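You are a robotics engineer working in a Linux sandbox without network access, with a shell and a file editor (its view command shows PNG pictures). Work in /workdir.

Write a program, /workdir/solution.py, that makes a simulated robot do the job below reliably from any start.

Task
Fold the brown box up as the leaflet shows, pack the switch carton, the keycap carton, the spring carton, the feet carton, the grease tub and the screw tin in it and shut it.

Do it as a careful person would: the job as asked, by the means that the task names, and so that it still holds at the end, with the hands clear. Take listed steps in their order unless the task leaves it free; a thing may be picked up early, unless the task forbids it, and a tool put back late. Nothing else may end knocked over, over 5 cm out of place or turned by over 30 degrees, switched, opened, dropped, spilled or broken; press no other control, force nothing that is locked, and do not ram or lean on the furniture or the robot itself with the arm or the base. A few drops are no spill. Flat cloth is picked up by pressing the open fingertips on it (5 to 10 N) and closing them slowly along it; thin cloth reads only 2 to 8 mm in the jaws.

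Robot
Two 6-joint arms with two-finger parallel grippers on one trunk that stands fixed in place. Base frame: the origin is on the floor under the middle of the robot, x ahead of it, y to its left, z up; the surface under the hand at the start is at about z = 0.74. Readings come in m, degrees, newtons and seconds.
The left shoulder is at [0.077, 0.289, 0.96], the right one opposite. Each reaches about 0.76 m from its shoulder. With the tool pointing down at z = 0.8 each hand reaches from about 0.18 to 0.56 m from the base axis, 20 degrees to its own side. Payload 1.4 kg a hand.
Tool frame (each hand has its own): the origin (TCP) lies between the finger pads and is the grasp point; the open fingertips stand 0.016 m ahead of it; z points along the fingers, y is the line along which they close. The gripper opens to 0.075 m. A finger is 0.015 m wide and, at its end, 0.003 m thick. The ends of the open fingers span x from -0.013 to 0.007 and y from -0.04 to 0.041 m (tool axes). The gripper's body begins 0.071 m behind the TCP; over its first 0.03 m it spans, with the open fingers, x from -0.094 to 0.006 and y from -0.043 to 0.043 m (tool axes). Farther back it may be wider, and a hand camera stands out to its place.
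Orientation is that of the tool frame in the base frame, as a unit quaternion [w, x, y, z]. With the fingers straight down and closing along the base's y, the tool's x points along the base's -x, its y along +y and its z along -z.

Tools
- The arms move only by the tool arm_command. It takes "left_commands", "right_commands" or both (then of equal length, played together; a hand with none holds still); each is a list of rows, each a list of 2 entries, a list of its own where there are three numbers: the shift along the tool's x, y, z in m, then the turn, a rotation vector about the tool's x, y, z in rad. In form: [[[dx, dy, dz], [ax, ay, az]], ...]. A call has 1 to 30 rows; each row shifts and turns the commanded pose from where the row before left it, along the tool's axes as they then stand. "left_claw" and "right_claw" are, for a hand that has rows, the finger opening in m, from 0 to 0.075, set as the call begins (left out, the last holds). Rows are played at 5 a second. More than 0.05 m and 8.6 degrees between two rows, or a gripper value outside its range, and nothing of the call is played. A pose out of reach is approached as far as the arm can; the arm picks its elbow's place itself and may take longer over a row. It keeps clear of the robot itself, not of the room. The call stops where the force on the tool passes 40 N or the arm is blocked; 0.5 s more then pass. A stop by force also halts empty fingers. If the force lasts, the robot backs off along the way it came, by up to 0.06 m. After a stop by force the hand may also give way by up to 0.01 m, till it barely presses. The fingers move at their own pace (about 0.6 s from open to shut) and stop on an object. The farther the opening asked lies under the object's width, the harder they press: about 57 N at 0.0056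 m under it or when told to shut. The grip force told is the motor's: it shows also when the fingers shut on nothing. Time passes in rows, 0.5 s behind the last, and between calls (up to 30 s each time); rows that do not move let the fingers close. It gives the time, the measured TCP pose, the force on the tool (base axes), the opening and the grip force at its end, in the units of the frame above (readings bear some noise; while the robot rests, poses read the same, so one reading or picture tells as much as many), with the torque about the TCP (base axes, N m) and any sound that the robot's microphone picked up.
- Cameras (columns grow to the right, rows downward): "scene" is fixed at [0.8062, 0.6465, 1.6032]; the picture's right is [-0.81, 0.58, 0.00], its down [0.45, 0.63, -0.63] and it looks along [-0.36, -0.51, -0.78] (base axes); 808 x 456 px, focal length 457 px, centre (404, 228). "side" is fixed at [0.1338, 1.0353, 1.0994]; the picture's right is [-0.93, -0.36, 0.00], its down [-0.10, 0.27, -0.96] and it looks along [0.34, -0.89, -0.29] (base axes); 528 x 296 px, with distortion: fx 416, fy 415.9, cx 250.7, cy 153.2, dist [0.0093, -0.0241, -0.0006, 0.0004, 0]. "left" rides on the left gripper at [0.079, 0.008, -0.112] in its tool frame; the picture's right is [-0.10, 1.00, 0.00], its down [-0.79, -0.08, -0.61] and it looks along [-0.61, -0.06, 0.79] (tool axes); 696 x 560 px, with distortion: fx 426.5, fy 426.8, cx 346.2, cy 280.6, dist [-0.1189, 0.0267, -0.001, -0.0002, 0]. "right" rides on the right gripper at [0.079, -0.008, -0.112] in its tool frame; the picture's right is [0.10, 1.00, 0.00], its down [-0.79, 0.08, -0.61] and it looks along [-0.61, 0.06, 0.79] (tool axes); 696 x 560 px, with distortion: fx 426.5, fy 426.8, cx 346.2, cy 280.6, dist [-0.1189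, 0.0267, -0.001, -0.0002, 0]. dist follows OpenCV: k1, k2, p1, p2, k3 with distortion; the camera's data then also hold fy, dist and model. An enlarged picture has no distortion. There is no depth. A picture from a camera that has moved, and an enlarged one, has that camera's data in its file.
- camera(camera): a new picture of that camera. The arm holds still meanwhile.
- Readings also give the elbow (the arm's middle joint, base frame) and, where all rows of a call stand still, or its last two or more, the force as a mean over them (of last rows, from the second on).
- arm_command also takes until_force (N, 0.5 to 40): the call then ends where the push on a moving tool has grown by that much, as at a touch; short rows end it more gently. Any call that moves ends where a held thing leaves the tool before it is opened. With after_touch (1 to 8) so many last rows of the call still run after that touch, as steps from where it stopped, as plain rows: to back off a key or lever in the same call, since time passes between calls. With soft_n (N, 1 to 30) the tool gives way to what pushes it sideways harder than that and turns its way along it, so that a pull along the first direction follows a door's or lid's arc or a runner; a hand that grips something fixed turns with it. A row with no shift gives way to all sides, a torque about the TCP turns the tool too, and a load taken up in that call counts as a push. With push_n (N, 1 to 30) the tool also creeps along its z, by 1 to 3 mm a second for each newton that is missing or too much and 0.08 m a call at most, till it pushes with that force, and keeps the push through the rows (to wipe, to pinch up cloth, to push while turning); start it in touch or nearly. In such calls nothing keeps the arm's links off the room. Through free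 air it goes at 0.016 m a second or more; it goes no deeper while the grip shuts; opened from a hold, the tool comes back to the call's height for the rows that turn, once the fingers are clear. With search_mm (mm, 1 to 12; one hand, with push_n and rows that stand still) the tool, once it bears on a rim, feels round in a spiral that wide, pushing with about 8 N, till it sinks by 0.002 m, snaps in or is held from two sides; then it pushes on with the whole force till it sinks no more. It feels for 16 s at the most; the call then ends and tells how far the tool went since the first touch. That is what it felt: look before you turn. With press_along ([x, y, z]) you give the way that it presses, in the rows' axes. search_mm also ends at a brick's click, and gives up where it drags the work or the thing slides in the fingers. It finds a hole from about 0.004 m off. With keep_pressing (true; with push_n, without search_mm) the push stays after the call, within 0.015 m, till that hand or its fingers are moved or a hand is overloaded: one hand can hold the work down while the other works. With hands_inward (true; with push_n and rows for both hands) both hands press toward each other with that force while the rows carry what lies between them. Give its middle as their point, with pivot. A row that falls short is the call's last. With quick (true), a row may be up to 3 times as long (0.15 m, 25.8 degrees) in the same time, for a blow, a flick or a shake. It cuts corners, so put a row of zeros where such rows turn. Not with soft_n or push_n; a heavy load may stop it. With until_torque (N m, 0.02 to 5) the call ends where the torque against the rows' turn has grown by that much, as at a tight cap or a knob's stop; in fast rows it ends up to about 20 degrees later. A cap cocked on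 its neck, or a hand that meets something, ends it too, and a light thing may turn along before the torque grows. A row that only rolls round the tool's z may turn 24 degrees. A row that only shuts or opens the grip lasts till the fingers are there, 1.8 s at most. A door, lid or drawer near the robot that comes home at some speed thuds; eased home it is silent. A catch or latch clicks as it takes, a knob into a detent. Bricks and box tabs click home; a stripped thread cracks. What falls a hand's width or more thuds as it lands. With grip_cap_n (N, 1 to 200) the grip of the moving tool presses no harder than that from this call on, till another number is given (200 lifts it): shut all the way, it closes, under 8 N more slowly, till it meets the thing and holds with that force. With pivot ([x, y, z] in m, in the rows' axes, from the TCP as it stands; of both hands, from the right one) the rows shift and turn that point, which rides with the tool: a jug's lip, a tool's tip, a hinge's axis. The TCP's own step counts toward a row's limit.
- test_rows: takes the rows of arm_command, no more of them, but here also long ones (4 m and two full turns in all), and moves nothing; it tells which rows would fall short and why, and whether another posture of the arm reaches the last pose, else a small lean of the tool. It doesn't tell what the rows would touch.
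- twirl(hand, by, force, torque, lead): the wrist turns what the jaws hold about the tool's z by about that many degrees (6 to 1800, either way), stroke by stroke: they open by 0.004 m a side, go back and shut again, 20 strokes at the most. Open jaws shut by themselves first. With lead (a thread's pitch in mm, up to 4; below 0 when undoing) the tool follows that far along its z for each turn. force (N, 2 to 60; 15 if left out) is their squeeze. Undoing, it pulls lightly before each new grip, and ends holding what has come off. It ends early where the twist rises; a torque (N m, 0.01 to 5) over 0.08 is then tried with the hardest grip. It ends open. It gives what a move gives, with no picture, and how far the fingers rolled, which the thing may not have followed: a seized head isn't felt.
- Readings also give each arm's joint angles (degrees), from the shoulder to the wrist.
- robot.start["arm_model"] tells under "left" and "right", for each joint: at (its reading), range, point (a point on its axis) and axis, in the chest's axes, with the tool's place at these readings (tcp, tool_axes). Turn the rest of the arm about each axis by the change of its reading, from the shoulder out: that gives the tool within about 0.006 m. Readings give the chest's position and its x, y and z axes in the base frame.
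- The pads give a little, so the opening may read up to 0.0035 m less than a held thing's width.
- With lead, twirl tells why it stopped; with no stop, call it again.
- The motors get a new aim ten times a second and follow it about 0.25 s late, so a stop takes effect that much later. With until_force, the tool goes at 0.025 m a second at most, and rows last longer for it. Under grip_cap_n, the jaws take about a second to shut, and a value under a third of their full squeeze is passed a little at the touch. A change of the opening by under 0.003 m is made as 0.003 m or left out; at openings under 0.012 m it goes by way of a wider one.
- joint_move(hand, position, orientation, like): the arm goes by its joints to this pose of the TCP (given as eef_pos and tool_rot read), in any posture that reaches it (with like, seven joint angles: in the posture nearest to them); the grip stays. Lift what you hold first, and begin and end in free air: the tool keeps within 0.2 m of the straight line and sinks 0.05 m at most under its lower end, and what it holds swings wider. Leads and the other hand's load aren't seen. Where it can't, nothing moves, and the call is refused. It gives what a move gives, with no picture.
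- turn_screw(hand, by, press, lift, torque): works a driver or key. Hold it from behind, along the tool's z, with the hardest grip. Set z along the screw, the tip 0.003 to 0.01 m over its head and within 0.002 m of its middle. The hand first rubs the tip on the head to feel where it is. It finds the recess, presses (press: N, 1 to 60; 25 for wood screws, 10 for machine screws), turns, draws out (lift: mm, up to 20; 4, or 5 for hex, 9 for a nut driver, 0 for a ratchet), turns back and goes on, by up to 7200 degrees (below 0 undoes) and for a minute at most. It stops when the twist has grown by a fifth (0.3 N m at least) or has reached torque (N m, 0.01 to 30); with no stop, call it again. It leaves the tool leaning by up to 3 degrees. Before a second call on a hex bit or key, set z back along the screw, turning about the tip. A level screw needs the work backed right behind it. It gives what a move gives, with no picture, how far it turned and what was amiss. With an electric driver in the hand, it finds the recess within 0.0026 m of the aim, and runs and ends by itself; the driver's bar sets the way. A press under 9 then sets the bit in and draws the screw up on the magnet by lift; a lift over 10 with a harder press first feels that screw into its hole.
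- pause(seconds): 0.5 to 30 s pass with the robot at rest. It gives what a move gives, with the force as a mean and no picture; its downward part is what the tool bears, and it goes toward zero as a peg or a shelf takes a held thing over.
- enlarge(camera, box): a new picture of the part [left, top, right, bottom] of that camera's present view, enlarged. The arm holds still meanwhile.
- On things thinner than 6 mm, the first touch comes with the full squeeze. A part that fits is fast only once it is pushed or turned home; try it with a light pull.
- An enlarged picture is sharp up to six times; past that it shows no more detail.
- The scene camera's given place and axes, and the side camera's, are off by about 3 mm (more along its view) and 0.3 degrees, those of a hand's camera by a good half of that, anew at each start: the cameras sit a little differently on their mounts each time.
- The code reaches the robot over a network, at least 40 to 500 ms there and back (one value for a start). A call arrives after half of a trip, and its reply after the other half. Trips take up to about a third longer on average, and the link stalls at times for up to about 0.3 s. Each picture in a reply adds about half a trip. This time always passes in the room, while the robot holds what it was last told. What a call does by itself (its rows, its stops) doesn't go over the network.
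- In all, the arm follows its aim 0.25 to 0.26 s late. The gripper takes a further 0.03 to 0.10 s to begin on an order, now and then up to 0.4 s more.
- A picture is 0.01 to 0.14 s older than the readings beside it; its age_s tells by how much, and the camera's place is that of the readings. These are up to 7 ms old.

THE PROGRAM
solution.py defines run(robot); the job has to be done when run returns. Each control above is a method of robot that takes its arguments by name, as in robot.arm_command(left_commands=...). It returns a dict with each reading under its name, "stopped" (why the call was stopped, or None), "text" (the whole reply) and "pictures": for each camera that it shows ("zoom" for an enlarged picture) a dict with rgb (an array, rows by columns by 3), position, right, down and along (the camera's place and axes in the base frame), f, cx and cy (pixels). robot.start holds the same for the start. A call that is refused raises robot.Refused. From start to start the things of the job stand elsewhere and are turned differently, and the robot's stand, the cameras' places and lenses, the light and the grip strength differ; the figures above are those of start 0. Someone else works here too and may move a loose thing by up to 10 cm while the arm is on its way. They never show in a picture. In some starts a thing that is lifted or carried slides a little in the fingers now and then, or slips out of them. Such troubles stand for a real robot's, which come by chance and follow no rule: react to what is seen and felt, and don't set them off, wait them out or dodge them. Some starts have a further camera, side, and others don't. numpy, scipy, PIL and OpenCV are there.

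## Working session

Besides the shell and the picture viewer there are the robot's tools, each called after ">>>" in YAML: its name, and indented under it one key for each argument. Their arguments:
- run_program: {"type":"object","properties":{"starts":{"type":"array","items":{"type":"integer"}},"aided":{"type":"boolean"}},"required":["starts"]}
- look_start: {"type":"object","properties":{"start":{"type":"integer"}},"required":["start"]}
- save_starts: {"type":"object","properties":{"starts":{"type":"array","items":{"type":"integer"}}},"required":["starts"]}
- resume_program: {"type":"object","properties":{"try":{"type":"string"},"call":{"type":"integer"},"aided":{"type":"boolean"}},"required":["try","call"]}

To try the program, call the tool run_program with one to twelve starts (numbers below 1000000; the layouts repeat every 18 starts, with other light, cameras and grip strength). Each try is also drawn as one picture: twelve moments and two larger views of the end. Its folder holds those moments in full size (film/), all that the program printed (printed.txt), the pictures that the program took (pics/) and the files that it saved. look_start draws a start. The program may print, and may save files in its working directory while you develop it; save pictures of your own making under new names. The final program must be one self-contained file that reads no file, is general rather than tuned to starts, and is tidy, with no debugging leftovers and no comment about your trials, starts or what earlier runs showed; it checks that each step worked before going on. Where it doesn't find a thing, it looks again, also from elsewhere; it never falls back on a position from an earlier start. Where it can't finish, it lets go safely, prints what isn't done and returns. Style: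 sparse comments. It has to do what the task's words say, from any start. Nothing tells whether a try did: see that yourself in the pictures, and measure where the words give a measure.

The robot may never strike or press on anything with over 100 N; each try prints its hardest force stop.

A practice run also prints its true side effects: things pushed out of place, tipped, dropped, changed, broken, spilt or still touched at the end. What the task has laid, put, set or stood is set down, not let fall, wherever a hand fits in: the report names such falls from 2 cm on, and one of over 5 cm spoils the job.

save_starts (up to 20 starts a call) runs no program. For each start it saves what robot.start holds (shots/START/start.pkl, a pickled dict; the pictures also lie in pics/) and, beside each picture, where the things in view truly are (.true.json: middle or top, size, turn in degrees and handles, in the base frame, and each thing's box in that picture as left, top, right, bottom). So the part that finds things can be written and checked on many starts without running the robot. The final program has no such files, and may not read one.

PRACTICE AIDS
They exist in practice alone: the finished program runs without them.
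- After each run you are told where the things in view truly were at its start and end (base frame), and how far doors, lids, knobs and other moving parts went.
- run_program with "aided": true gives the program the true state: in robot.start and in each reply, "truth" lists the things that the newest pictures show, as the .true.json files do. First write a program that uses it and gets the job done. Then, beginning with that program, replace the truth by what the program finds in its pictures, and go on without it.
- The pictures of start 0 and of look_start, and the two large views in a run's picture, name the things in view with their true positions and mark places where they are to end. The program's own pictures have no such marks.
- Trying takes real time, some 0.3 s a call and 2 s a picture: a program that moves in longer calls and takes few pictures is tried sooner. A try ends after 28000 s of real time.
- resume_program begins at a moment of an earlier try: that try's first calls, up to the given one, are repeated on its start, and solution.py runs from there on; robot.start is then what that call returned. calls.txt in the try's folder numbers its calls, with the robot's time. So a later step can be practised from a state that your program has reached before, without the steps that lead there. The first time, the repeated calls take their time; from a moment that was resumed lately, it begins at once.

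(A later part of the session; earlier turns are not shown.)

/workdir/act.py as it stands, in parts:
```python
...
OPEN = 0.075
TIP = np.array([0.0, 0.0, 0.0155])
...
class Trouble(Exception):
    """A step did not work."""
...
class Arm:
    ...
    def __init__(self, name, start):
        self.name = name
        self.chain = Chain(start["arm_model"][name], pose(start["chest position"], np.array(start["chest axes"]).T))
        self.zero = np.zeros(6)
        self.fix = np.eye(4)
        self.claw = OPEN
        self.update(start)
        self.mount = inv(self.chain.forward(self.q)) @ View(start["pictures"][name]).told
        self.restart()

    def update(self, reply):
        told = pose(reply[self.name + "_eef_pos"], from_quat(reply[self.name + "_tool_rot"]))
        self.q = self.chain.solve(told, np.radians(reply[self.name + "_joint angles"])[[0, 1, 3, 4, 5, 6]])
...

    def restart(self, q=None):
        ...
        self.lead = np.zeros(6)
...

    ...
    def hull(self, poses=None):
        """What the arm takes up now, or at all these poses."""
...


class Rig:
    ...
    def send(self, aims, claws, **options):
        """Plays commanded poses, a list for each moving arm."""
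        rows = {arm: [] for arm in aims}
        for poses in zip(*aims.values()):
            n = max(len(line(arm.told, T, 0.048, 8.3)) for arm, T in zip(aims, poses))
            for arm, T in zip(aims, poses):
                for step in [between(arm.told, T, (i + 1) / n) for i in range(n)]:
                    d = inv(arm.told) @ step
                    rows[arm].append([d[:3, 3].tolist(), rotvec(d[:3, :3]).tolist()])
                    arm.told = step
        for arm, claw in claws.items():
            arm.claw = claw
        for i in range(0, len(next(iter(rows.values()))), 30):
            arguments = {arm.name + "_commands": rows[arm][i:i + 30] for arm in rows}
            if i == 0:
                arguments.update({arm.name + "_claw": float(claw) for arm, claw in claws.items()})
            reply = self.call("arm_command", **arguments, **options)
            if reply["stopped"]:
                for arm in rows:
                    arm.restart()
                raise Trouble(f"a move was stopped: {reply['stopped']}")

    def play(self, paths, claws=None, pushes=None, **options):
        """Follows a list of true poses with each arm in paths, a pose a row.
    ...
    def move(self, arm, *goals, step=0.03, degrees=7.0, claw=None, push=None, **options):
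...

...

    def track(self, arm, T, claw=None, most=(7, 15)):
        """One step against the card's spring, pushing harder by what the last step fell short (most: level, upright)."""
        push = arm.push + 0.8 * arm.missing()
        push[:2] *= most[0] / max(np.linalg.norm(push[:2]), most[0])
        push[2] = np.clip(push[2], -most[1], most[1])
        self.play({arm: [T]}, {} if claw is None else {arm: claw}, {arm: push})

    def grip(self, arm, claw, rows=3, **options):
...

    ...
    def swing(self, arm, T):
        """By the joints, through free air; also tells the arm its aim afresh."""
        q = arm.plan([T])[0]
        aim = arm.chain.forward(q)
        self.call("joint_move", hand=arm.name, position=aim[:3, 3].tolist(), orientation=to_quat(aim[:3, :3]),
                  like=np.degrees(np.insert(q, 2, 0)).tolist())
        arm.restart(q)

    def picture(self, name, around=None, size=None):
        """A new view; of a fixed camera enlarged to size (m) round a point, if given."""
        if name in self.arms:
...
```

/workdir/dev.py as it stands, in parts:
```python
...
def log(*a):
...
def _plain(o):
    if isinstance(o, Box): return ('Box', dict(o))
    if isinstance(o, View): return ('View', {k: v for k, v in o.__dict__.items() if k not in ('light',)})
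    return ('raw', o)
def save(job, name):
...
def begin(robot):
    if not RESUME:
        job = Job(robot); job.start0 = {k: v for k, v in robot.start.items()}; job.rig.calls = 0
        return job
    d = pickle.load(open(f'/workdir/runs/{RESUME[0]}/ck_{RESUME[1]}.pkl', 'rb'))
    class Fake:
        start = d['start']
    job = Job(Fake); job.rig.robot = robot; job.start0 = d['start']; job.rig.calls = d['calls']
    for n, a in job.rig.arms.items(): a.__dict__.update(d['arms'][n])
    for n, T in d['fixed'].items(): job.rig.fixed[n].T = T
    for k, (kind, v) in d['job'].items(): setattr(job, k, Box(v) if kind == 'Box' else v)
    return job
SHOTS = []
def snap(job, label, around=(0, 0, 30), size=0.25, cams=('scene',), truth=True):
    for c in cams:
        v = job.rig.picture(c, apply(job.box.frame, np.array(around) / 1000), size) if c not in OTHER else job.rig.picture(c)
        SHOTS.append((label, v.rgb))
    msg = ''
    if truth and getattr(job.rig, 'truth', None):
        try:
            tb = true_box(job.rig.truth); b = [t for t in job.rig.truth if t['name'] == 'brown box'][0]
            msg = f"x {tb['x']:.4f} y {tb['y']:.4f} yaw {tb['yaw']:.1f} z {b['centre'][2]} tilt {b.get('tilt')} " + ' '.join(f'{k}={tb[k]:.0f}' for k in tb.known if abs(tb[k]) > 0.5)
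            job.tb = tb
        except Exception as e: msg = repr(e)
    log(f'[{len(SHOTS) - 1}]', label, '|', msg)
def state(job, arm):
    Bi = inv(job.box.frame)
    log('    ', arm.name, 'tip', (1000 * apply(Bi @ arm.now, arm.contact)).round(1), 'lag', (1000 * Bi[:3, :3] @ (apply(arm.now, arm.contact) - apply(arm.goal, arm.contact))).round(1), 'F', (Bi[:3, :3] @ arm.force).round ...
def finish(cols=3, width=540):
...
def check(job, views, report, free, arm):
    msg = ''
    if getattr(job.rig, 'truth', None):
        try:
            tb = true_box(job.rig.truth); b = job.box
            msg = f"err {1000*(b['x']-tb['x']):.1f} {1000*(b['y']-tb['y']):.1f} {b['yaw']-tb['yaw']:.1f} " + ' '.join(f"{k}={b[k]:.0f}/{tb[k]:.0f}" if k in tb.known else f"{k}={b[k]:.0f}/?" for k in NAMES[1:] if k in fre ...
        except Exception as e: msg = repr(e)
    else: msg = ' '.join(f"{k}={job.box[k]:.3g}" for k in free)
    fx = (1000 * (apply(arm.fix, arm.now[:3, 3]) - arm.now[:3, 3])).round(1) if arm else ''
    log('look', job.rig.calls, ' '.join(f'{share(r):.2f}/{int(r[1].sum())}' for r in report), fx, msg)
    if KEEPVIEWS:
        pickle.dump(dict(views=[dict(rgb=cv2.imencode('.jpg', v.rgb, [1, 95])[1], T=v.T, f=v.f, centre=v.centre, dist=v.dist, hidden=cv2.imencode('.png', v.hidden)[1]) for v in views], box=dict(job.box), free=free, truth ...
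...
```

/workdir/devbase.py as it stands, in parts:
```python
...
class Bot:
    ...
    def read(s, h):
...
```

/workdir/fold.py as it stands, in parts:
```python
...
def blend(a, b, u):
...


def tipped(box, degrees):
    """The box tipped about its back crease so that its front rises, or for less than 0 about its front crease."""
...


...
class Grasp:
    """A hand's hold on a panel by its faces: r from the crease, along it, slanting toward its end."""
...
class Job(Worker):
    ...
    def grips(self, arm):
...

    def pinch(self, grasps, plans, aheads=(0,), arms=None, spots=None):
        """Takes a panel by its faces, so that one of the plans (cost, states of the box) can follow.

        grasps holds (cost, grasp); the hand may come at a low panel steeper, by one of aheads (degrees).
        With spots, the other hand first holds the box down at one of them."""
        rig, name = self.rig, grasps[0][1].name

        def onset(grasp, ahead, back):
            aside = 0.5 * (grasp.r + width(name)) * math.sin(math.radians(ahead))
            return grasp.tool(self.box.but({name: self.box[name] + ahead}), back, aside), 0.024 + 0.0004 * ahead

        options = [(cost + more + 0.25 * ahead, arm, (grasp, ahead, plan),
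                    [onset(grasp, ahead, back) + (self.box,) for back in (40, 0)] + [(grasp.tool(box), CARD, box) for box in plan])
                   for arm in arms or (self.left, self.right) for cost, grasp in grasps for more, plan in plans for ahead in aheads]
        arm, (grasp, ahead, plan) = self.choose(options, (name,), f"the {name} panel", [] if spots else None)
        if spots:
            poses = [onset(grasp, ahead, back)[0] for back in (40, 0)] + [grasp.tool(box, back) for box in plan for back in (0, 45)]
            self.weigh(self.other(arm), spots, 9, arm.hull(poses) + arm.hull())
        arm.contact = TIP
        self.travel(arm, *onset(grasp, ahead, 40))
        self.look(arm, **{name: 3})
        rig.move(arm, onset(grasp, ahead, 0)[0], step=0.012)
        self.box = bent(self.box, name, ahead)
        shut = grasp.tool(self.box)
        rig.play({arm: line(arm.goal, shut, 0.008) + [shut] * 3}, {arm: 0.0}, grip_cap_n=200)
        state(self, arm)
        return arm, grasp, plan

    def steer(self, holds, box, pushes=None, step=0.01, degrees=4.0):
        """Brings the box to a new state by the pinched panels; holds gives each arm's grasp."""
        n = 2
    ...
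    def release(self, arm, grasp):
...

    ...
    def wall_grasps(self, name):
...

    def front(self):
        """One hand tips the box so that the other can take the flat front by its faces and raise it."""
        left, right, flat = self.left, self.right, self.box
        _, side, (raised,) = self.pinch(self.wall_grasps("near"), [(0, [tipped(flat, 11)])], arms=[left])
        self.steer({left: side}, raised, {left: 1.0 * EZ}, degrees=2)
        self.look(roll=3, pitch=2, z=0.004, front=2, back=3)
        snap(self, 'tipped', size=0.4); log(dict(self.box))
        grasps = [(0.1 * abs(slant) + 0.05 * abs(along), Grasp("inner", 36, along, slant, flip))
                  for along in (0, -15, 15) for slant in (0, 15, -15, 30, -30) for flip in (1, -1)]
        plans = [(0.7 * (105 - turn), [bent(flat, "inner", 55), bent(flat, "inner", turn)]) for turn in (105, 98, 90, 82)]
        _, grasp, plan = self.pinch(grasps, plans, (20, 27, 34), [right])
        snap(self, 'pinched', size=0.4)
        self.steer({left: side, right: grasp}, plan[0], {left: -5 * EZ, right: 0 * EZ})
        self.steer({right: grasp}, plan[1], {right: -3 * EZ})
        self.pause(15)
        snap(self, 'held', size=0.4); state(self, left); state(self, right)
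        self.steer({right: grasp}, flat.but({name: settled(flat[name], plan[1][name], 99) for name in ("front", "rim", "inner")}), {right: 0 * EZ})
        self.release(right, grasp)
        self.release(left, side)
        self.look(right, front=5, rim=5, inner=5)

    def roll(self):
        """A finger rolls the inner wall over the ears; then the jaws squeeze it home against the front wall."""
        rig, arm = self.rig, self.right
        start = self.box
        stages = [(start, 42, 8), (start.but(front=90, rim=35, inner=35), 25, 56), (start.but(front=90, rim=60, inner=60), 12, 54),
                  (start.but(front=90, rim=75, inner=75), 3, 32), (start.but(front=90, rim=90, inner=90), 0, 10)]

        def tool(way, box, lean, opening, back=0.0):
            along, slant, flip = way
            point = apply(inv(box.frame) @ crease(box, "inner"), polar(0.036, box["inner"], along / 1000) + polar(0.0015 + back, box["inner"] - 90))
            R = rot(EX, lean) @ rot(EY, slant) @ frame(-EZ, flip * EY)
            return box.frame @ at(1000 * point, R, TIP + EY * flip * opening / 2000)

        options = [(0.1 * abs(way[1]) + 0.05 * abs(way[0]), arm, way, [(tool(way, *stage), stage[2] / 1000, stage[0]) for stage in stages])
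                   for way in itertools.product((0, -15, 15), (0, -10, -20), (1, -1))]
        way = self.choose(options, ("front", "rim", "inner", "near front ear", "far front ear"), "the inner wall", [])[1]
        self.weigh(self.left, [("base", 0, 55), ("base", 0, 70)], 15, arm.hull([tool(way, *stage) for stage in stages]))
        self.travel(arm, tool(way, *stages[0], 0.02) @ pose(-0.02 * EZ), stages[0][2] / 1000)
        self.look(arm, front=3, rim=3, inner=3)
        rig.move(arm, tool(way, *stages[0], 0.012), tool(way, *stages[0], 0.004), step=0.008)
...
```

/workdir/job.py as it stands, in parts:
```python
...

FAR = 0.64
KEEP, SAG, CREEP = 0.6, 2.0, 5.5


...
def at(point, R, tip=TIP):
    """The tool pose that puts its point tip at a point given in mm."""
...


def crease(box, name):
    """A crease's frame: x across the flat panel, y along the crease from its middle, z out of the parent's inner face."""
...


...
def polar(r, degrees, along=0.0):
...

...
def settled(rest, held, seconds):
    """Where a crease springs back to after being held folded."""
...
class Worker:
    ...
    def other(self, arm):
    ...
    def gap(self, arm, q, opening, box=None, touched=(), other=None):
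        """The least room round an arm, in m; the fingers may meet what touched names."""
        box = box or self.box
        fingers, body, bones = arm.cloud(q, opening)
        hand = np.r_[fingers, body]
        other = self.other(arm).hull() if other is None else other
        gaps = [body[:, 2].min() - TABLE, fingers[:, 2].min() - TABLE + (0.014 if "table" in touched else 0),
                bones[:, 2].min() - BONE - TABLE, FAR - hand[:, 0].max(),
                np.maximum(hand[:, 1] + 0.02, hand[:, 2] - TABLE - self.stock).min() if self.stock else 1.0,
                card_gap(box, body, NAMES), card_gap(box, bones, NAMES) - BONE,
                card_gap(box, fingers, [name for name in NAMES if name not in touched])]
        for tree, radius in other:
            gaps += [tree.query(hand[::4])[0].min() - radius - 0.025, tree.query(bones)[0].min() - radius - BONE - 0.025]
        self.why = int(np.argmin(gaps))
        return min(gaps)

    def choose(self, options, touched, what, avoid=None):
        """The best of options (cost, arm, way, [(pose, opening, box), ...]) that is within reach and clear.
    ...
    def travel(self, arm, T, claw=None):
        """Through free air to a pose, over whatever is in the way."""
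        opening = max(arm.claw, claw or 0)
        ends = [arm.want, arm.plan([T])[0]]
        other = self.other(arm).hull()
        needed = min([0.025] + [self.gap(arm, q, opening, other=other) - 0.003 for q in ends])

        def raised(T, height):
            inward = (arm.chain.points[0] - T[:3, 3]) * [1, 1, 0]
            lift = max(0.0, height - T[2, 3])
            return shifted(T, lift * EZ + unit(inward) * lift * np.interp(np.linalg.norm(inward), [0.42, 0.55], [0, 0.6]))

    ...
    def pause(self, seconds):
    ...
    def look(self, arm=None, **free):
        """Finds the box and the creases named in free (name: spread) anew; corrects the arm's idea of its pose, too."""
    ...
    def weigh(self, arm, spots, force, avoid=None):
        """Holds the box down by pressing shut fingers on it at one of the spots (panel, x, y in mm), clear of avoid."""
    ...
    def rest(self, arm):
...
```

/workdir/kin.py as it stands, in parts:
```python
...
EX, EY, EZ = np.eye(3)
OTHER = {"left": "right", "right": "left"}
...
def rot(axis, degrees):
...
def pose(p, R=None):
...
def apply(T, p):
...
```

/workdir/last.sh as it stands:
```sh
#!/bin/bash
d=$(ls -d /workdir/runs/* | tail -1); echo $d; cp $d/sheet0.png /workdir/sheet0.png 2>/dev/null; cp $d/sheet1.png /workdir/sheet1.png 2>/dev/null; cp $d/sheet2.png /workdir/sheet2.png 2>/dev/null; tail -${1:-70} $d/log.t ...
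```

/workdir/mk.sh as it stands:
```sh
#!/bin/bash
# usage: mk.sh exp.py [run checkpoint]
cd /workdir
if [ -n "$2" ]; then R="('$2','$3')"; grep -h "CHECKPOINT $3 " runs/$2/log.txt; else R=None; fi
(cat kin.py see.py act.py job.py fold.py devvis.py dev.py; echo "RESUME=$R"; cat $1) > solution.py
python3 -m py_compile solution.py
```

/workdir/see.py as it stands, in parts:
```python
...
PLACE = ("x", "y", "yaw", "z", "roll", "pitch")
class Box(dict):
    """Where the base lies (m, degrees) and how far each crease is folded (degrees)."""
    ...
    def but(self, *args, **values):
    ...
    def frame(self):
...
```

```bash
cd /workdir && ./last.sh 50 330
```

```text
/workdir/runs/028_start4
0.8 90 right hand would fall short: row 30 (row 30: the arm would meet the robot's body; short by 0.006 m and 0.0 degrees; no clear posture reaches the last pose from here)
0.8 0 right hand would fall short: row 1, 2, 3, 4, 5, 6, 7, 8, 9, 10, 11, 12, 13, 14, 15, 16, 17, 18, 19, 20, 21, 22, 23, 24, 25, 26, 27, 28, 29, 30 (row 1: joint 6 at its end (1 is at the shoulder); short by 0.025 m and 10.0 degrees; no clear posture reaches the last pose from here)
0.9 90 every row is in reach
choose the far front ear panel left ((38, np.float64(8.0), np.float64(-70.0) 4.9 of 32
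choose a place to hold the box down right (('inner', -75, -172), 35, np.int64(33), -2.7 of 385
look 500 0.68/301 0.81/82 [-0.3 -1.3 -0.6] err 4.9 -9.3 -1.0 far front ear=82/83
     left tip [ 64.5 -85.9  35.7] lag [-3.6 -2.7 -6.2] F [-1.7  0.5  2.1] open 2.0 grip 60.0 q [24. 41. 93. 38. 97. 24.]
[0] to | x 0.3808 y 0.2198 yaw -5.9 z 0.742 tilt 0 far front ear=151 far=85 near front ear=88 front=-1 far back ear=90 near=81
     left tip [ 87.  -44.5  34.7] lag [-0.7 -0.  -5.1] F [ 0.5 -0.6  0.3] open 2.0 grip 60.2 q [ 16.  45.  85.  46.  74. -52.]
look 511 0.70/307 0.84/84 [ 0.1  0.1 -0.7] err 5.4 -9.4 -1.1 far=84/85 far front ear=87/88
choose the near panel left ((33, 0, 0, 1), 0, [{'x': np.float64(0.3 -7.5 of 30
look 517 0.72/226 0.70/82 [ 0.2 -0.8  1.4] err 5.3 -9.4 -1.2 near=82/80
     left tip [-106.5   -3.3   30.3] lag [-0.5 -3.3 -2.4] F [ 0.8 -0.3  2.2] open 2.1 grip 59.7 q [  7.   6. 150.  20.  90.  89.]
look 525 0.76/235 0.75/78 [ 0.5 -1.   1.3] err 4.5 -9.4 -1.2 
CHECKPOINT ears call 525
choose the near panel left ((33, 0, 0, 1), 0, [{'x': np.float64(0.3 -7.5 of 26
look 528 0.77/233 0.72/71 [ 1.1 -0.6  0.4] err 4.5 -9.3 -1.2 near=83/81
     left tip [-106.4   -3.7   30.2] lag [-0.6 -3.7 -2.5] F [-0.4  0.1  1.7] open 2.1 grip 60.2 q [ 16.   7. 148.  22.  91.  99.]
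look 532 0.66/215  err 4.5 -9.8 -1.2 front=-0/0 back=11/11
[1] tipped | x 0.3853 y 0.1978 yaw -3.9 z 0.757 tilt 11 near=82 near front ear=88 near back ear=90 back=11 far front ear=88 far back ear=90
{'x': np.float64(0.3898388615220892), 'y': np.float64(0.18801079521666073), 'yaw': np.float64(-5.108094879502963), 'z': np.float64(0.015437289392951895), 'roll': np.float64(-11.105920574027882), 'pitch': np.float64(-0.25754893280424573), 'front': np.float64(-0.24840592008642087), 'rim': 0.0, 'inner': 0.0, 'back': np.float64(10.9
choose the inner panel right ((36, -15, 0, -1), 34, [{'x': np.float64 26.3 of 93
look 536 0.68/216 0.62/158 [1.6 1.1 3.2] err 4.3 -10.4 -1.3 inner=1/0
     right tip [  -5.2 -157.6   73.5] lag [ 9.8 12.1 40.3] F [-0.2 -0.  -1.1] open 0.0 grip 46.2 q [ 33.  29. 113.  -4.  53.  46.]
[2] pinched | x 0.3853 y 0.1984 yaw -3.9 z 0.757 tilt 11 near=82 near front ear=88 near back ear=90 far front ear=88 back=11 far back ear=90
[3] held | x 0.3849 y 0.1983 yaw -4.2 z 0.741 tilt 0 near=82 near front ear=88 near back ear=90 far front ear=88 far=84
     left tip [-106.5   -0.    30. ] lag [-0.5 -0.  -2.7] F [-0.9  2.4  5.2] open 2.1 grip 60.0 q [ 15.   7. 148.  21.  91.  98.]
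     right tip [  -3.1 -111.5   98.4] lag [11.9 19.4 29.8] F [-0.3 -0.   0.5] open 0.0 grip 45.9 q [48. 53. 55. 62. 89. 49.]
look 552 0.72/233 0.69/145 [-0.   2.   0.9] err 4.9 -9.6 -1.0 front=16/0 rim=16/0 inner=16/0
CHECKPOINT front call 552
[4] done | x 0.3851 y 0.1967 yaw -4.0 z 0.742 tilt 0 near=81 near front ear=88 near back ear=90 far front ear=88 far back ear=90
```

```bash
cd /workdir && python3 - <<'EOF'
s=open('act.py').read()
s=s.replace('''            if reply["stopped"]:
                for arm in rows:
                    arm.restart()
                raise Trouble(f"a move was stopped: {reply['stopped']}")
''','''            if reply["stopped"] or "out of reach" in reply["text"]:
                for arm in rows:
                    arm.restart()
                    arm.adrift = True
                raise Trouble(f"a move was stopped: {reply['stopped'] or 'out of reach'}")
''')
s=s.replace('''        self.claw = OPEN
        self.update(start)''','''        self.claw = OPEN
        self.adrift = False
        self.update(start)''')
s=s.replace('''        arm.restart(q)

''','''        arm.restart(q)
        arm.adrift = False

''')
open('act.py','w').write(s)
s=open('job.py').read()
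s=s.replace('''FAR - hand[:, 0].max(),
''','''FAR - hand[:, 0].max(), (hand - PLATFORM)[:, [0, 2]].max(1).min(),
''')
s=s.replace("FAR = 0.64\n","FAR = 0.64\nPLATFORM = np.array([0.17, 0.0, 0.895])\n")
s=s.replace('''        opening = max(arm.claw, claw or 0)
''','''        if arm.adrift:
            self.rig.swing(arm, arm.now)
        opening = max(arm.claw, claw or 0)
''')
open('job.py','w').write(s)
s=open('fold.py').read()
s=s.replace('''        state(self, arm)
        return arm, grasp, plan
''','''        state(self, arm)
        if not self.grips(arm):
            raise Trouble(f"the {name} panel was missed")
        return arm, grasp, plan
''')
open('fold.py','w').write(s)
EOF
cat > e13.py <<'EOF'
def experiment(job):
    job.right.adrift=True; job.left.adrift=False
    job.front(); save(job,'front'); snap(job,'done',size=0.35)
    job.roll(); save(job,'rolled'); job.pause(3); snap(job,'done',size=0.25)
EOF
./mk.sh e13.py 028_start4 ears
```

```text
CHECKPOINT ears call 525
```

>>> resume_program:
  try: "028_start4"
  call: 525
  aided: true

```text
start 4: the program ran to its end; ended at 1027 s after 78 calls; force stops 0; side effects: parcel is still touched; parcel front is still touched; parcel roll is still touched; parcel inner is still touched; picture: runs/029_start4/film.png
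truly, at the start (base frame, m): brown box middle [0.457, 0.197, 0.741], turned -11.0 degrees; switch carton middle [0.389, -0.084, 0.762], turned -93.0 degrees; brown box inside top [0.457, 0.199, 0.743], turned -11.0 degrees; keycap carton middle [0.479, -0.169, 0.763], turned -93.0 degrees; spring carton middle [0.579, -0.095, 0.761], turned -93.0 degrees; feet carton middle [0.384, -0.164, 0.761], turned -93.0 degrees; grease tub middle [0.484, -0.089, 0.762], turned -93.0 degrees; screw tin middle [0.574, -0.175, 0.761], turned -93.0 degrees; brown box left front ear middle [0.311, 0.115, 0.741], turned to -0.0 degrees (shut 90.0, open 0.0); brown box left side middle [0.331, 0.221, 0.741], turned to 0.0 degrees (shut 90.0, open 0.0); brown box front wall middle [0.437, 0.091, 0.741], turned to -0.0 degrees (shut 90.0, open 0.0); brown box wall top middle [0.431, 0.061, 0.741], turned to -0.0 degrees (shut 90.0, open 0.0); brown box inner wall middle [0.426, 0.032, 0.741], turned to -0.0 degrees (shut 90.0, open 0.0); brown box left back ear middle [0.351, 0.326, 0.741], turned to 0.0 degrees (shut 90.0, open 0.0); brown box back wall middle [0.477, 0.303, 0.741], turned to -0.0 degrees (shut 90.0, open 0.0); brown box right front ear middle [0.563, 0.068, 0.741], turned to -0.0 degrees (shut 90.0, open 0.0)
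truly, at the end (base frame, m): brown box middle [0.385, 0.197, 0.741], turned -4.0 degrees; switch carton middle [0.389, -0.084, 0.762], turned -93.0 degrees; brown box inside top [0.385, 0.199, 0.743], turned -4.0 degrees; keycap carton middle [0.479, -0.169, 0.763], turned -93.0 degrees; spring carton middle [0.579, -0.095, 0.761], turned -93.0 degrees; feet carton middle [0.384, -0.164, 0.761], turned -93.0 degrees; grease tub middle [0.484, -0.089, 0.762], turned -93.0 degrees; screw tin middle [0.574, -0.175, 0.761], turned -93.0 degrees; brown box front wall middle [0.379, 0.111, 0.768], turned to 81.2 degrees (shut 90.0, open 0.0); brown box wall top middle [0.379, 0.108, 0.797], turned to 9.7 degrees (shut 90.0, open 0.0); brown box inner wall middle [0.38, 0.124, 0.821], turned to 39.5 degrees (shut 90.0, open 0.0); brown box back wall middle [0.393, 0.305, 0.741], turned to 0.1 degrees (shut 90.0, open 0.0); brown box left front ear middle [0.303, 0.124, 0.772], turned to 88.4 degrees (shut 90.0, open 0.0); brown box left back ear middle [0.314, 0.28, 0.772], turned to 90.3 degrees (shut 90.0, open 0.0); brown box right back ear middle [0.466, 0.269, 0.771], turned to 89.7 degrees (shut 90.0, open 0.0); brown box right front ear middle [0.454, 0.113, 0.771], turned to 88.5 degrees (shut 90.0, open 0.0)
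truly, parts that move: brown box left front ear turns from 90 (shut) to 0 (open) degrees: -0 at the start, -0 to 88.5 on the way, 88.4 at the end; brown box left side turns from 90 (shut) to 0 (open) degrees: 0 at the start, 0 to 83.8 on the way, 80.7 at the end; brown box front wall turns from 90 (shut) to 0 (open) degrees: -0 at the start, -0.8 to 82.4 on the way, 81.2 at the end; brown box wall top turns from 90 (shut) to 0 (open) degrees: -0 at the start, -0.1 to 18.1 on the way, 9.7 at the end; brown box inner wall turns from 90 (shut) to 0 (open) degrees: -0 at the start, -0 to 60.6 on the way, 39.5 at the end; brown box left back ear turns from 90 (shut) to 0 (open) degrees: 0 at the start, 0 to 90.4 on the way, 90.3 at the end; brown box back wall turns from 90 (shut) to 0 (open) degrees: -0 at the start, -0.2 to 10 on the way, 0.1 at the end; brown box right front ear turns from 90 (shut) to 0 (open) degrees: -0 at the start, -0 to 151 on the way, 88.5 at the end
FAILED
```

```bash
cd /workdir && ./last.sh 110 190 | sed 's/near front ear/nfe/g; s/far front ear/ffe/g; s/near back ear/nbe/g; s/far back ear/fbe/g'
```

```text
/workdir/runs/029_start4
choose the near panel left ((33, 0, 0, 1), 0, [{'x': np.float64(0.3 -7.5 of 26
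look 528 0.79/233 0.75/72 [ 1.4 -0.9  1.1] err 4.5 -9.3 -1.2 near=83/81
     left tip [-106.5   -3.    29.6] lag [-0.8 -3.  -3.1] F [ 0.2 -0.4  1.6] open 2.1 grip 59.9 q [ 15.   7. 148.  21.  91.  99.]
look 532 0.68/213  err 3.9 -9.5 -1.1 front=-0/0 back=11/10
[0] tipped | x 0.3852 y 0.1978 yaw -4.1 z 0.758 tilt 11 near=82 nfe=88 nbe=90 back=10 ffe=88 fbe=90
{'x': np.float64(0.3890659589027847), 'y': np.float64(0.18829116337553312), 'yaw': np.float64(-5.185165008001275), 'z': np.float64(0.01692013071782605), 'roll': np.float64(-10.93741662671345
choose the inner panel right ((36, -15, 0, -1), 27, [{'x': np.float64 24.5 of 93
look 537 0.66/213 0.64/173 [1.6 0.4 3.5] err 3.8 -9.8 -1.2 inner=0/0
     right tip [ -15.  -174.2   24.4] lag [ 0.  -1.7 -2.4] F [ 0.1 -2.6  0.1] open 1.9 grip 60.1 q [ 30.  35. 118. -10.  48.  45.]
[1] pinched | x 0.3848 y 0.2019 yaw -4.0 z 0.756 tilt 10 near=82 inner=12 rim=9 nfe=88 nbe=90 front=6 ffe=88 back=9
[2] held | x 0.3821 y 0.1995 yaw -4.1 z 0.742 tilt 1 near=84 inner=58 rim=18 front=14 nfe=88 nbe=90 ffe=88
     left tip [-108.1    0.6   29.6] lag [-2.1  0.6 -3.1] F [-2.2  2.9  6.4] open 2.0 grip 59.8 q [ 15.   7. 148.  21.  91.  98.]
     right tip [ -14.  -133.8   60.3] lag [ 1.  -2.9 -8.3] F [-1.1 -2.8  0.8] open 1.9 grip 59.8 q [47. 59. 54. 66. 89. 48.]
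look 553 0.74/233 0.53/192 [0.7 0.2 0.7] err 4.7 -9.4 -1.1 front=10/5 rim=13/7 inner=13/32
CHECKPOINT front call 553
[3] done | x 0.3853 y 0.1973 yaw -3.9 z 0.741 tilt 0 near=81 inner=32 nfe=88 rim=7 nbe=90 front=5 ffe=88
choose the inner wall right (-15, -20, 1) 4.2 of 5
choose a place to hold the box down left (('base', 0, 55), 25, np.int64(-35), np. -7.5 of 259
look 560 0.71/179 0.52/117 [ 0.5 -0.5  1. ] err 3.8 -9.5 -1.2 front=9/5 rim=13/7 inner=13/32
push [-0.18 -0.46  1.05]
     right tip [ -15.2 -167.9   36.5] lag [-1.6 -2.3 -4.6] F [ 1.  -0.1 -2. ] open 10.8 grip 0.0 q [ 38.  31. 130. -26.  76.  52.]
push [-0.48 -1.19  2.35]
     right tip [ -15.  -163.3   46.1] lag [-1.3 -3.  -3.4] F [ 0.4 -0.6 -1.7] open 13.8 grip 0.0 q [ 39.  30. 129. -22.  77.  52.]
push [-0.45 -0.89  2.58]
     right tip [ -14.8 -159.2   52.3] lag [-1.2 -5.  -5. ] F [-0.2 -0.9 -2.6] open 16.5 grip 0.0 q [ 40.  28. 128. -19.  78.  52.]
push [-0.44 -0.19  2.76]
     right tip [ -14.6 -151.5   60. ] lag [-0.9 -4.3 -4.4] F [-0.4 -2.3 -2.9] open 19.2 grip 0.1 q [ 41.  28. 125. -15.  79.  52.]
push [-0.46  0.35  2.96]
     right tip [ -13.9 -142.5   67.9] lag [-0.2 -2.9 -2.5] F [-0.4 -2.5 -2. ] open 23.2 grip 0.2 q [ 42.  27. 123. -12.  80.  53.]
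push [-0.46  0.82  2.95]
     right tip [ -13.7 -130.9   77.8] lag [0.  0.6 2.1] F [-0.6 -1.9 -2.4] open 26.0 grip 0.1 q [ 43.  27. 121. -10.  81.  53.]
push [-0.17  1.44  2.12]
     right tip [ -12.7 -119.3   86.7] lag [1.1 3.5 6.8] F [-1.7 -2.4 -1.3] open 28.9 grip 0.1 q [ 44.  27. 118.  -7.  82.  53.]
push [0.32 2.31 0.45]
     right tip [ -11.4 -109.1   89.9] lag [2.4 4.7 6.7] F [-0.1 -3.8  0.2] open 31.7 grip 0.1 q [ 45.  28. 115.  -5.  84.  54.]
[4] 50 24 | x 0.3853 y 0.1971 yaw -4.0 z 0.741 tilt 0 inner=51 rim=14 nbe=90 front=46 fbe=90 nfe=88 near=81
push [ 0.41  2.38 -0.46]
     right tip [ -10.  -100.6   90.8] lag [3.9 3.9 5.5] F [ 0.4 -3.   0.3] open 34.7 grip 0.0 q [ 46.  29. 113.  -3.  85.  55.]
push [ 0.14  2.15 -0.85]
     right tip [-10.3 -92.3  90.7] lag [3.6 3.  4.2] F [-0.5 -3.6  1.4] open 37.5 grip 0.1 q [ 47.  30. 110.  -0.  87.  55.]
push [-0.17  1.92 -1.08]
     right tip [-10.2 -83.8  90.5] lag [3.7 2.2 4. ] F [ 0.8 -2.4  2.2] open 40.5 grip 0.0 q [ 48.  31. 107.   3.  88.  55.]
push [-0.43  1.96 -1.47]
     right tip [-10.2 -74.   89.9] lag [3.8 2.8 4.3] F [ 0.9 -2.4  1.2] open 44.4 grip 0.0 q [ 49.  33. 104.   5.  88.  56.]
push [-0.72  1.85 -1.79]
     right tip [-10.5 -64.7  88.7] lag [3.5 3.3 5. ] F [ 0.6 -2.4  0.9] open 47.4 grip 0.0 q [ 50.  35. 101.   7.  90.  56.]
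push [-0.93  1.78 -2.24]
     right tip [-10.7 -56.2  85.6] lag [3.3 3.3 4.9] F [ 1.4 -2.   1.9] open 50.4 grip 0.2 q [51. 36. 99.  8. 91. 56.]
push [-1.13  1.7  -2.68]
     right tip [-11.  -46.7  81.3] lag [3.  4.8 4.3] F [ 0.8 -2.1  2.6] open 53.4 grip 0.3 q [52. 38. 96. 10. 91. 57.]
push [-1.48  0.98 -2.53]
     right tip [-27.3 -59.3  50.8] lag [-13.3 -15.3 -21.7] F [-0.8 -3.4 -0.2] open 56.5 grip 0.3 q [53. 41. 94. 16. 93. 57.]
[5] 90 35 | x 0.3854 y 0.1973 yaw -3.9 z 0.741 tilt 0 rim=6 inner=32 front=53 nfe=88 nbe=90 fbe=90 ffe=88
push [-0.75  1.39 -0.61]
     right tip [-26.1 -49.5  56.2] lag [-12.   -7.3 -11.7] F [-1.9 -2.9 -1.1] open 56.5 grip 0.8 q [53. 42. 91. 17. 93. 57.]
push [0.21 1.6  0.26]
     right tip [-22.8 -46.7  56.3] lag [-8.7 -5.7 -6.9] F [-3.9 -3.3 -0.8] open 56.6 grip 1.6 q [54. 43. 89. 19. 94. 57.]
push [1.06 2.15 0.37]
     right tip [-18.4 -43.   55.2] lag [-4.3 -2.7 -3.3] F [-3.  -4.8 -0.5] open 56.6 grip 0.7 q [54. 44. 87. 21. 96. 57.]
push [1.47 2.38 0.45]
     right tip [-13.8 -41.2  52.5] lag [ 0.2 -1.  -1.2] F [-2.4 -4.4  0.8] open 53.8 grip 1.3 q [54. 46. 84. 23. 97. 57.]
push [1.38 2.36 0.66]
     right tip [-12.8 -40.8  50.2] lag [ 1.3 -0.   1.3] F [-2.1 -3.6  0.8] open 53.8 grip 1.2 q [54. 47. 82. 25. 98. 57.]
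push [1.34 2.56 0.35]
     right tip [-10.9 -40.2  47.7] lag [3.2 1.6 3.4] F [-1.3 -4.6  0.9] open 53.8 grip 1.4 q [55. 49. 79. 28. 99. 56.]
push [ 1.15  2.7  -0.14]
     right tip [-10.  -41.1  43.4] lag [4.1 2.2 3.6] F [-2.4 -5.9  0.5] open 53.8 grip 0.8 q [ 55.  50.  77.  30. 100.  56.]
[6] 90 60 | x 0.3857 y 0.1973 yaw -3.9 z 0.741 tilt 0 rim=6 front=73 inner=32 nfe=88 nbe=90 fbe=90 ffe=88
push [ 0.84  2.71 -0.54]
     right tip [ -9.8 -42.5  41. ] lag [4.3 2.3 4.2] F [-0.6 -1.   0.5] open 50.0 grip 0.6 q [ 55.  51.  75.  32. 101.  56.]
push [ 0.56  2.8  -1.11]
     right tip [-10.5 -44.7  38.8] lag [3.5 1.7 4.8] F [-1.1 -5.2  2.5] open 47.2 grip 1.4 q [ 55.  52.  72.  34. 102.  56.]
push [ 0.42  3.09 -2.  ]
     right tip [-10.5 -46.4  36.8] lag [3.5 2.  5.5] F [-1.9 -5.5  3.7] open 43.5 grip 1.4 q [ 56.  54.  69.  37. 103.  56.]
[7] 90 68 | x 0.3856 y 0.1972 yaw -4.0 z 0.741 tilt 0 rim=6 front=79 inner=32 nfe=88 nbe=90 fbe=90 ffe=88
push [ 0.32  3.41 -3.08]
     right tip [-12.3 -47.   24.6] lag [ 1.8  3.5 -4.2] F [ 0.7 -2.3  0.8] open 39.6 grip 0.9 q [ 56.  56.  68.  38. 103.  56.]
push [-0.25  2.36 -1.38]
     right tip [-12.7 -49.7  23.3] lag [ 1.3  3.1 -3.2] F [ 0.2 -4.3  0.1] open 36.1 grip 3.9 q [ 56.  57.  65.  41. 104.  56.]
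push [-0.67  1.56 -0.08]
     right tip [-13.2 -54.8  24. ] lag [ 0.8  0.5 -0.4] F [ 2.4 -3.1  1.3] open 34.0 grip 18.1 q [ 56.  58.  62.  44. 104.  54.]
[8] 90 75 | x 0.3853 y 0.1968 yaw -4.0 z 0.741 tilt 0 front=82 rim=8 inner=40 nfe=88 nbe=90 fbe=90 ffe=88
push [-0.79  1.44  0.12]
     right tip [-13.3 -57.3  23.8] lag [0.7 0.6 1.3] F [ 2.4 -3.   3. ] open 33.5 grip 57.1 q [ 56.  59.  61.  45. 104.  54.]
push [-0.82  1.47 -0.12]
     right tip [-13.4 -59.3  23.5] lag [0.6 1.5 2.6] F [ 1.5 -3.9  3.2] open 33.4 grip 56.5 q [ 56.  59.  61.  45. 104.  54.]
push [-0.75  1.52 -0.65]
     right tip [-13.3 -61.4  23.2] lag [0.7 2.2 3.6] F [ 2.2 -4.   3. ] open 33.4 grip 56.7 q [ 57.  59.  60.  46. 105.  54.]
[9] 90 82 | x 0.3851 y 0.1968 yaw -4.0 z 0.741 tilt 0 front=82 rim=8 inner=39 nfe=88 nbe=90 fbe=90 ffe=88
push [-0.64  1.55 -1.39]
     right tip [-13.4 -63.8  22.9] lag [0.6 2.9 4.5] F [ 2.4 -3.7  3.8] open 33.4 grip 56.4 q [ 57.  60.  59.  47. 105.  54.]
push [-0.48  1.57 -2.31]
     right tip [-13.5 -65.9  22.4] lag [0.5 3.8 4.8] F [ 0.6 -3.5  3.7] open 33.4 grip 56.3 q [ 57.  60.  59.  47. 105.  54.]
push [-0.28  1.5  -3.28]
     right tip [-13.5 -68.8  22.1] lag [0.5 4.1 5.1] F [ 0.5 -3.4  5.2] open 33.4 grip 57.0 q [ 57.  60.  59.  47. 105.  54.]
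[10] 90 90 | x 0.3851 y 0.1967 yaw -4.0 z 0.741 tilt 0 front=81 rim=10 inner=40 nfe=88 nbe=90 fbe=90 ffe=88
Traceback (most recent call last):
  File "solution.py", line 1484, in run
    experiment(job)
    ~~~~~~~~~~^^^^^
  File "solution.py", line 1510, in experiment
    job.roll(); save(job,'rolled'); job.pause(3); snap(job,'done',size=0.25)
                ~~~~^^^^^^^^^^^^^^
  File "solution.py", line 1445, in save
    pickle.dump(d, open(f'ck_{name}.pkl', 'wb')); log('CHECKPOINT', name, 'call', job.rig.calls)
    ~~~~~~~~~~~^^^^^^^^^^^^^^^^^^^^^^^^^^^^^^^^^
_pickle.PicklingError: Can't pickle <class '<run_path>.Arm'>: import of module '<run_path>' failed
```

View /workdir/sheet0.png

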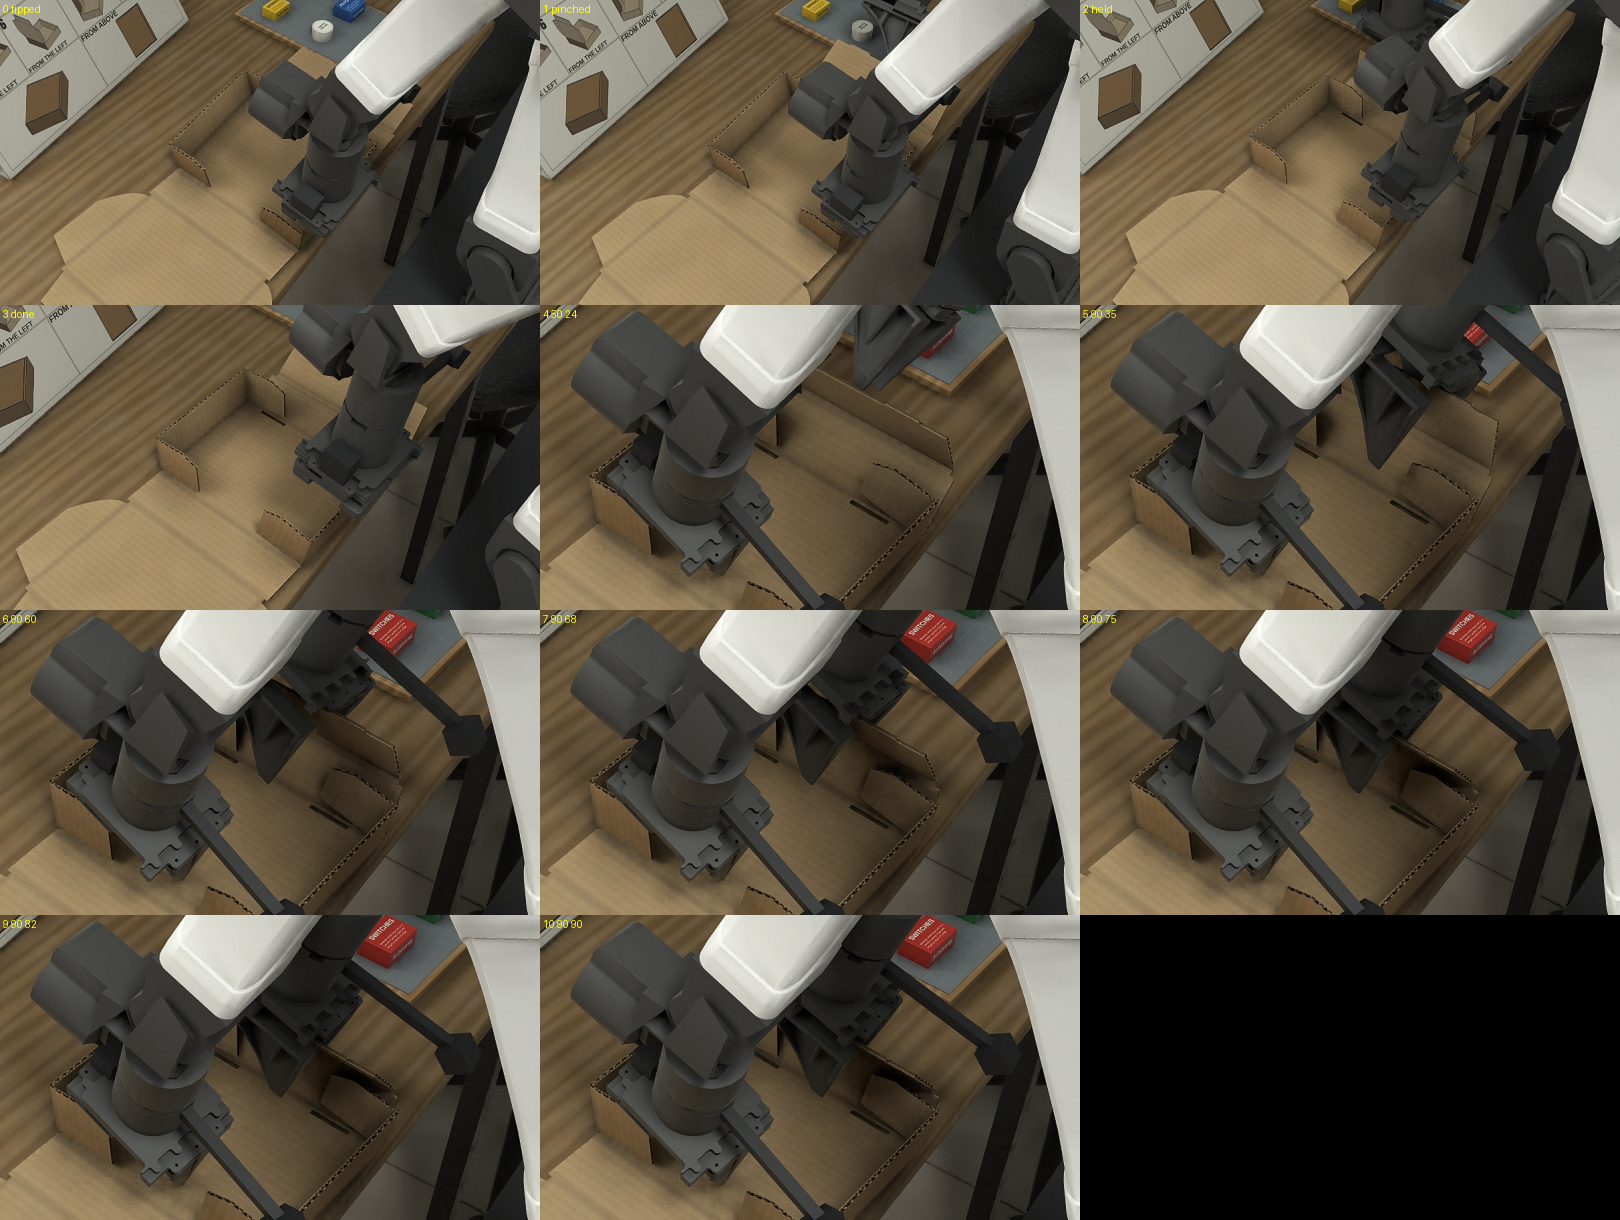

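```bash
cd /workdir && python3 - <<'EOF'
s=open('dev.py').read()
s=s.replace("    return ('raw', o)","    if isinstance(o, Arm): return ('Arm', o.name)\n    return ('raw', o)")
s=s.replace("setattr(job, k, Box(v) if kind == 'Box' else v)","setattr(job, k, Box(v) if kind == 'Box' else job.rig.arms[v] if kind == 'Arm' else v)")
s=s.replace("    log(f'[{len(SHOTS) - 1}]', label, '|', msg)","    log(f'[{len(SHOTS) - 1}]', label, '|', short(msg))")
s=s.replace("def state(job, arm):","""def short(m):
    for a in ('near', 'far'):
        for b in ('front', 'back'): m = m.replace(f'{a} {b} ear', a[0] + b[0] + 'e')
    return m
def state(job, arm):""")
s=s.replace("'F', (Bi[:3, :3] @ arm.force).round(1), 'open'","'push', (Bi[:3, :3] @ arm.push).round(1), 'F', (Bi[:3, :3] @ arm.force).round(1), 'open'").replace(", 'q', np.degrees(arm.q).round())",")")
s=s.replace("fx, msg)","fx, short(msg))")
open('dev.py','w').write(s)
s=open('act.py').read()
s=s.replace('''    def track(self, arm, T, claw=None, most=(7, 15)):
        """One step against the card's spring, pushing harder by what the last step fell short (most: level, upright)."""
''','''    def track(self, arm, T, claw=None, most=(7, 15)):
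        """One step against the card's spring, pushing harder by what the last step fell short (most: level, upright).

        If the other hand bears down on the work, it pushes back."""
''')
s=s.replace('''        self.play({arm: [T]}, {} if claw is None else {arm: claw}, {arm: push})
''','''        other, pushes = self.arms[OTHER[arm.name]], {arm: push}
        if other.push[2] < -5:
            pushes[other] = np.r_[-0.4 * push[:2], other.push[2]]
        self.play({arm: [T]}, {} if claw is None else {arm: claw}, pushes)
''')
open('act.py','w').write(s)
s=open('fold.py').read()
a=s.index('    def front(')
s=s[:a]+'''    def front(self):
        """One hand tips the box so that the other can take the flat front by its faces and raise it."""
        rig, left, right, flat = self.rig, self.left, self.right, self.box
        _, side, (raised,) = self.pinch(self.wall_grasps("near"), [(0, [tipped(flat, 11)])], arms=[left])
        self.steer({left: side}, raised, {left: 1.0 * EZ}, degrees=2)
        self.look(roll=3, pitch=2, z=0.004, front=2, back=3)
        flat = flat.but({key: self.box[key] for key in ("x", "y", "yaw")})
        grasps = [(0.1 * abs(slant) + 0.05 * abs(along), Grasp("inner", 30, along, slant, flip))
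                  for along in (0, -20, 20, -40, 40) for slant in (0, 15, -15, 30, -30) for flip in (1, -1)]
        plans = [(-1.0 * less, [flat.but(front=40, rim=3, inner=7), flat.but(front=90, inner=less)]) for less in (0, -6, -12, -18)]
        _, grasp, (half, up) = self.pinch(grasps, plans, (20, 27, 34), [right])
        snap(self, 'pinched', size=0.4)
        right.contact = TIP + 0.037 * EZ
        self.steer({left: side, right: grasp}, half, {left: -12 * EZ, right: flat.frame[:3, :3] @ [0, 2.0, 3.0]})
        snap(self, 'half', size=0.4); state(self, left); state(self, right)
        for u in np.minimum(np.arange(1, 33) / 18, 1):
            rig.track(right, grasp.tool(blend(half, up, u)), most=(7, 4))
            if u in (0.5,): snap(self, 'on', size=0.4); state(self, left); state(self, right)
        self.box = up
        snap(self, 'held', size=0.4); state(self, left); state(self, right)
        self.steer({right: grasp}, up.but(front=settled(0, 90, 99)), {right: 0 * EZ, left: -12 * EZ})
        right.contact = TIP
        self.release(right, grasp)
        self.release(left, side)
        self.rest(left)
        self.look(right, front=8, rim=3, inner=8)

    def roll(self):
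        """A finger rolls the inner wall over the ears; then the jaws squeeze it home against the front wall."""
        rig, arm, start = self.rig, self.right, self.box
        stages = [(start, 35, 27, 38)] + [(start.but(front=90, rim=rim, inner=inner), *hand) for rim, inner, *hand in (
            (10, 30, 30, 27, 40), (22, 68, 25, 28, 38), (40, 95, 15, 31, 31), (65, 100, 6, 34, 19), (90, 90, 0, 36, 9))]

        def tool(way, box, lean, r, opening, back=0.0):
            along, slant, flip = way
            point = polar(r, box["inner"], along) + polar(1.5 + back, box["inner"] - 90)
            R = box.frame[:3, :3] @ rot(EX, lean) @ rot(EY, slant) @ frame(-EZ, flip * EY)
            return at(1000 * apply(crease(box, "inner"), point / 1000), R, TIP + EY * flip * opening / 2000)

        options = [(0.1 * abs(way[1]) + 0.05 * abs(way[0]), arm, way, [(tool(way, *stage), stage[3] / 1000, stage[0]) for stage in stages])
                   for way in itertools.product((0, -15, 15), (0, -10, -20), (1, -1))]
        way = self.choose(options, ("front", "rim", "inner", "near front ear", "far front ear"), "the inner wall", [])[1]
        self.travel(arm, tool(way, *stages[0], 20) @ pose(-0.02 * EZ), stages[0][3] / 1000)
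        self.weigh(self.left, [("base", 0, 55), ("base", 0, 70)], 16, arm.hull([tool(way, *stage) for stage in stages]))
        self.look(arm, front=3, rim=3, inner=3)
        stages = [(self.box, *stages[0][1:])] + [(box.but({key: self.box[key] for key in PLACE}), *hand) for box, *hand in stages[1:]]
        arm.contact = TIP + EY * way[2] * stages[0][3] / 2000
        rig.move(arm, tool(way, *stages[0], 12), tool(way, *stages[0], 4), step=0.008)
        for a, b, n in zip(stages, stages[1:], (12, 8, 6, 5, 4)):
            for u in np.arange(1, n + 1) / n:
                box, hand = blend(a[0], b[0], u), np.add(a[1:], u * np.subtract(b[1:], a[1:]))
                arm.contact = TIP + EY * way[2] * arm.opening / 2
                rig.track(arm, tool(way, box, *hand), hand[2] / 1000)
                if u in (0.5, 1) or n < 6: state(self, arm)
                if u in (0.5, 1): snap(self, f'{box["front"]:.0f} {box["rim"]:.0f} {box["inner"]:.0f}', (0, -70, 30), 0.25)
        self.box = stages[-1][0]
        rig.grip(arm, 0.0); state(self, arm)
        snap(self, 'shut', (0, -70, 30), 0.25)
        rig.play({arm: [arm.goal] * 2}, pushes={arm: 0 * EZ, self.left: -5 * EZ})
        rig.grip(arm, 0.03)
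        rig.move(arm, arm.goal @ pose(-0.06 * EZ), step=0.015)
        self.rest(self.left)
'''
open('fold.py','w').write(s)
EOF
./mk.sh e13.py 028_start4 ears
```

```text
CHECKPOINT ears call 525
```

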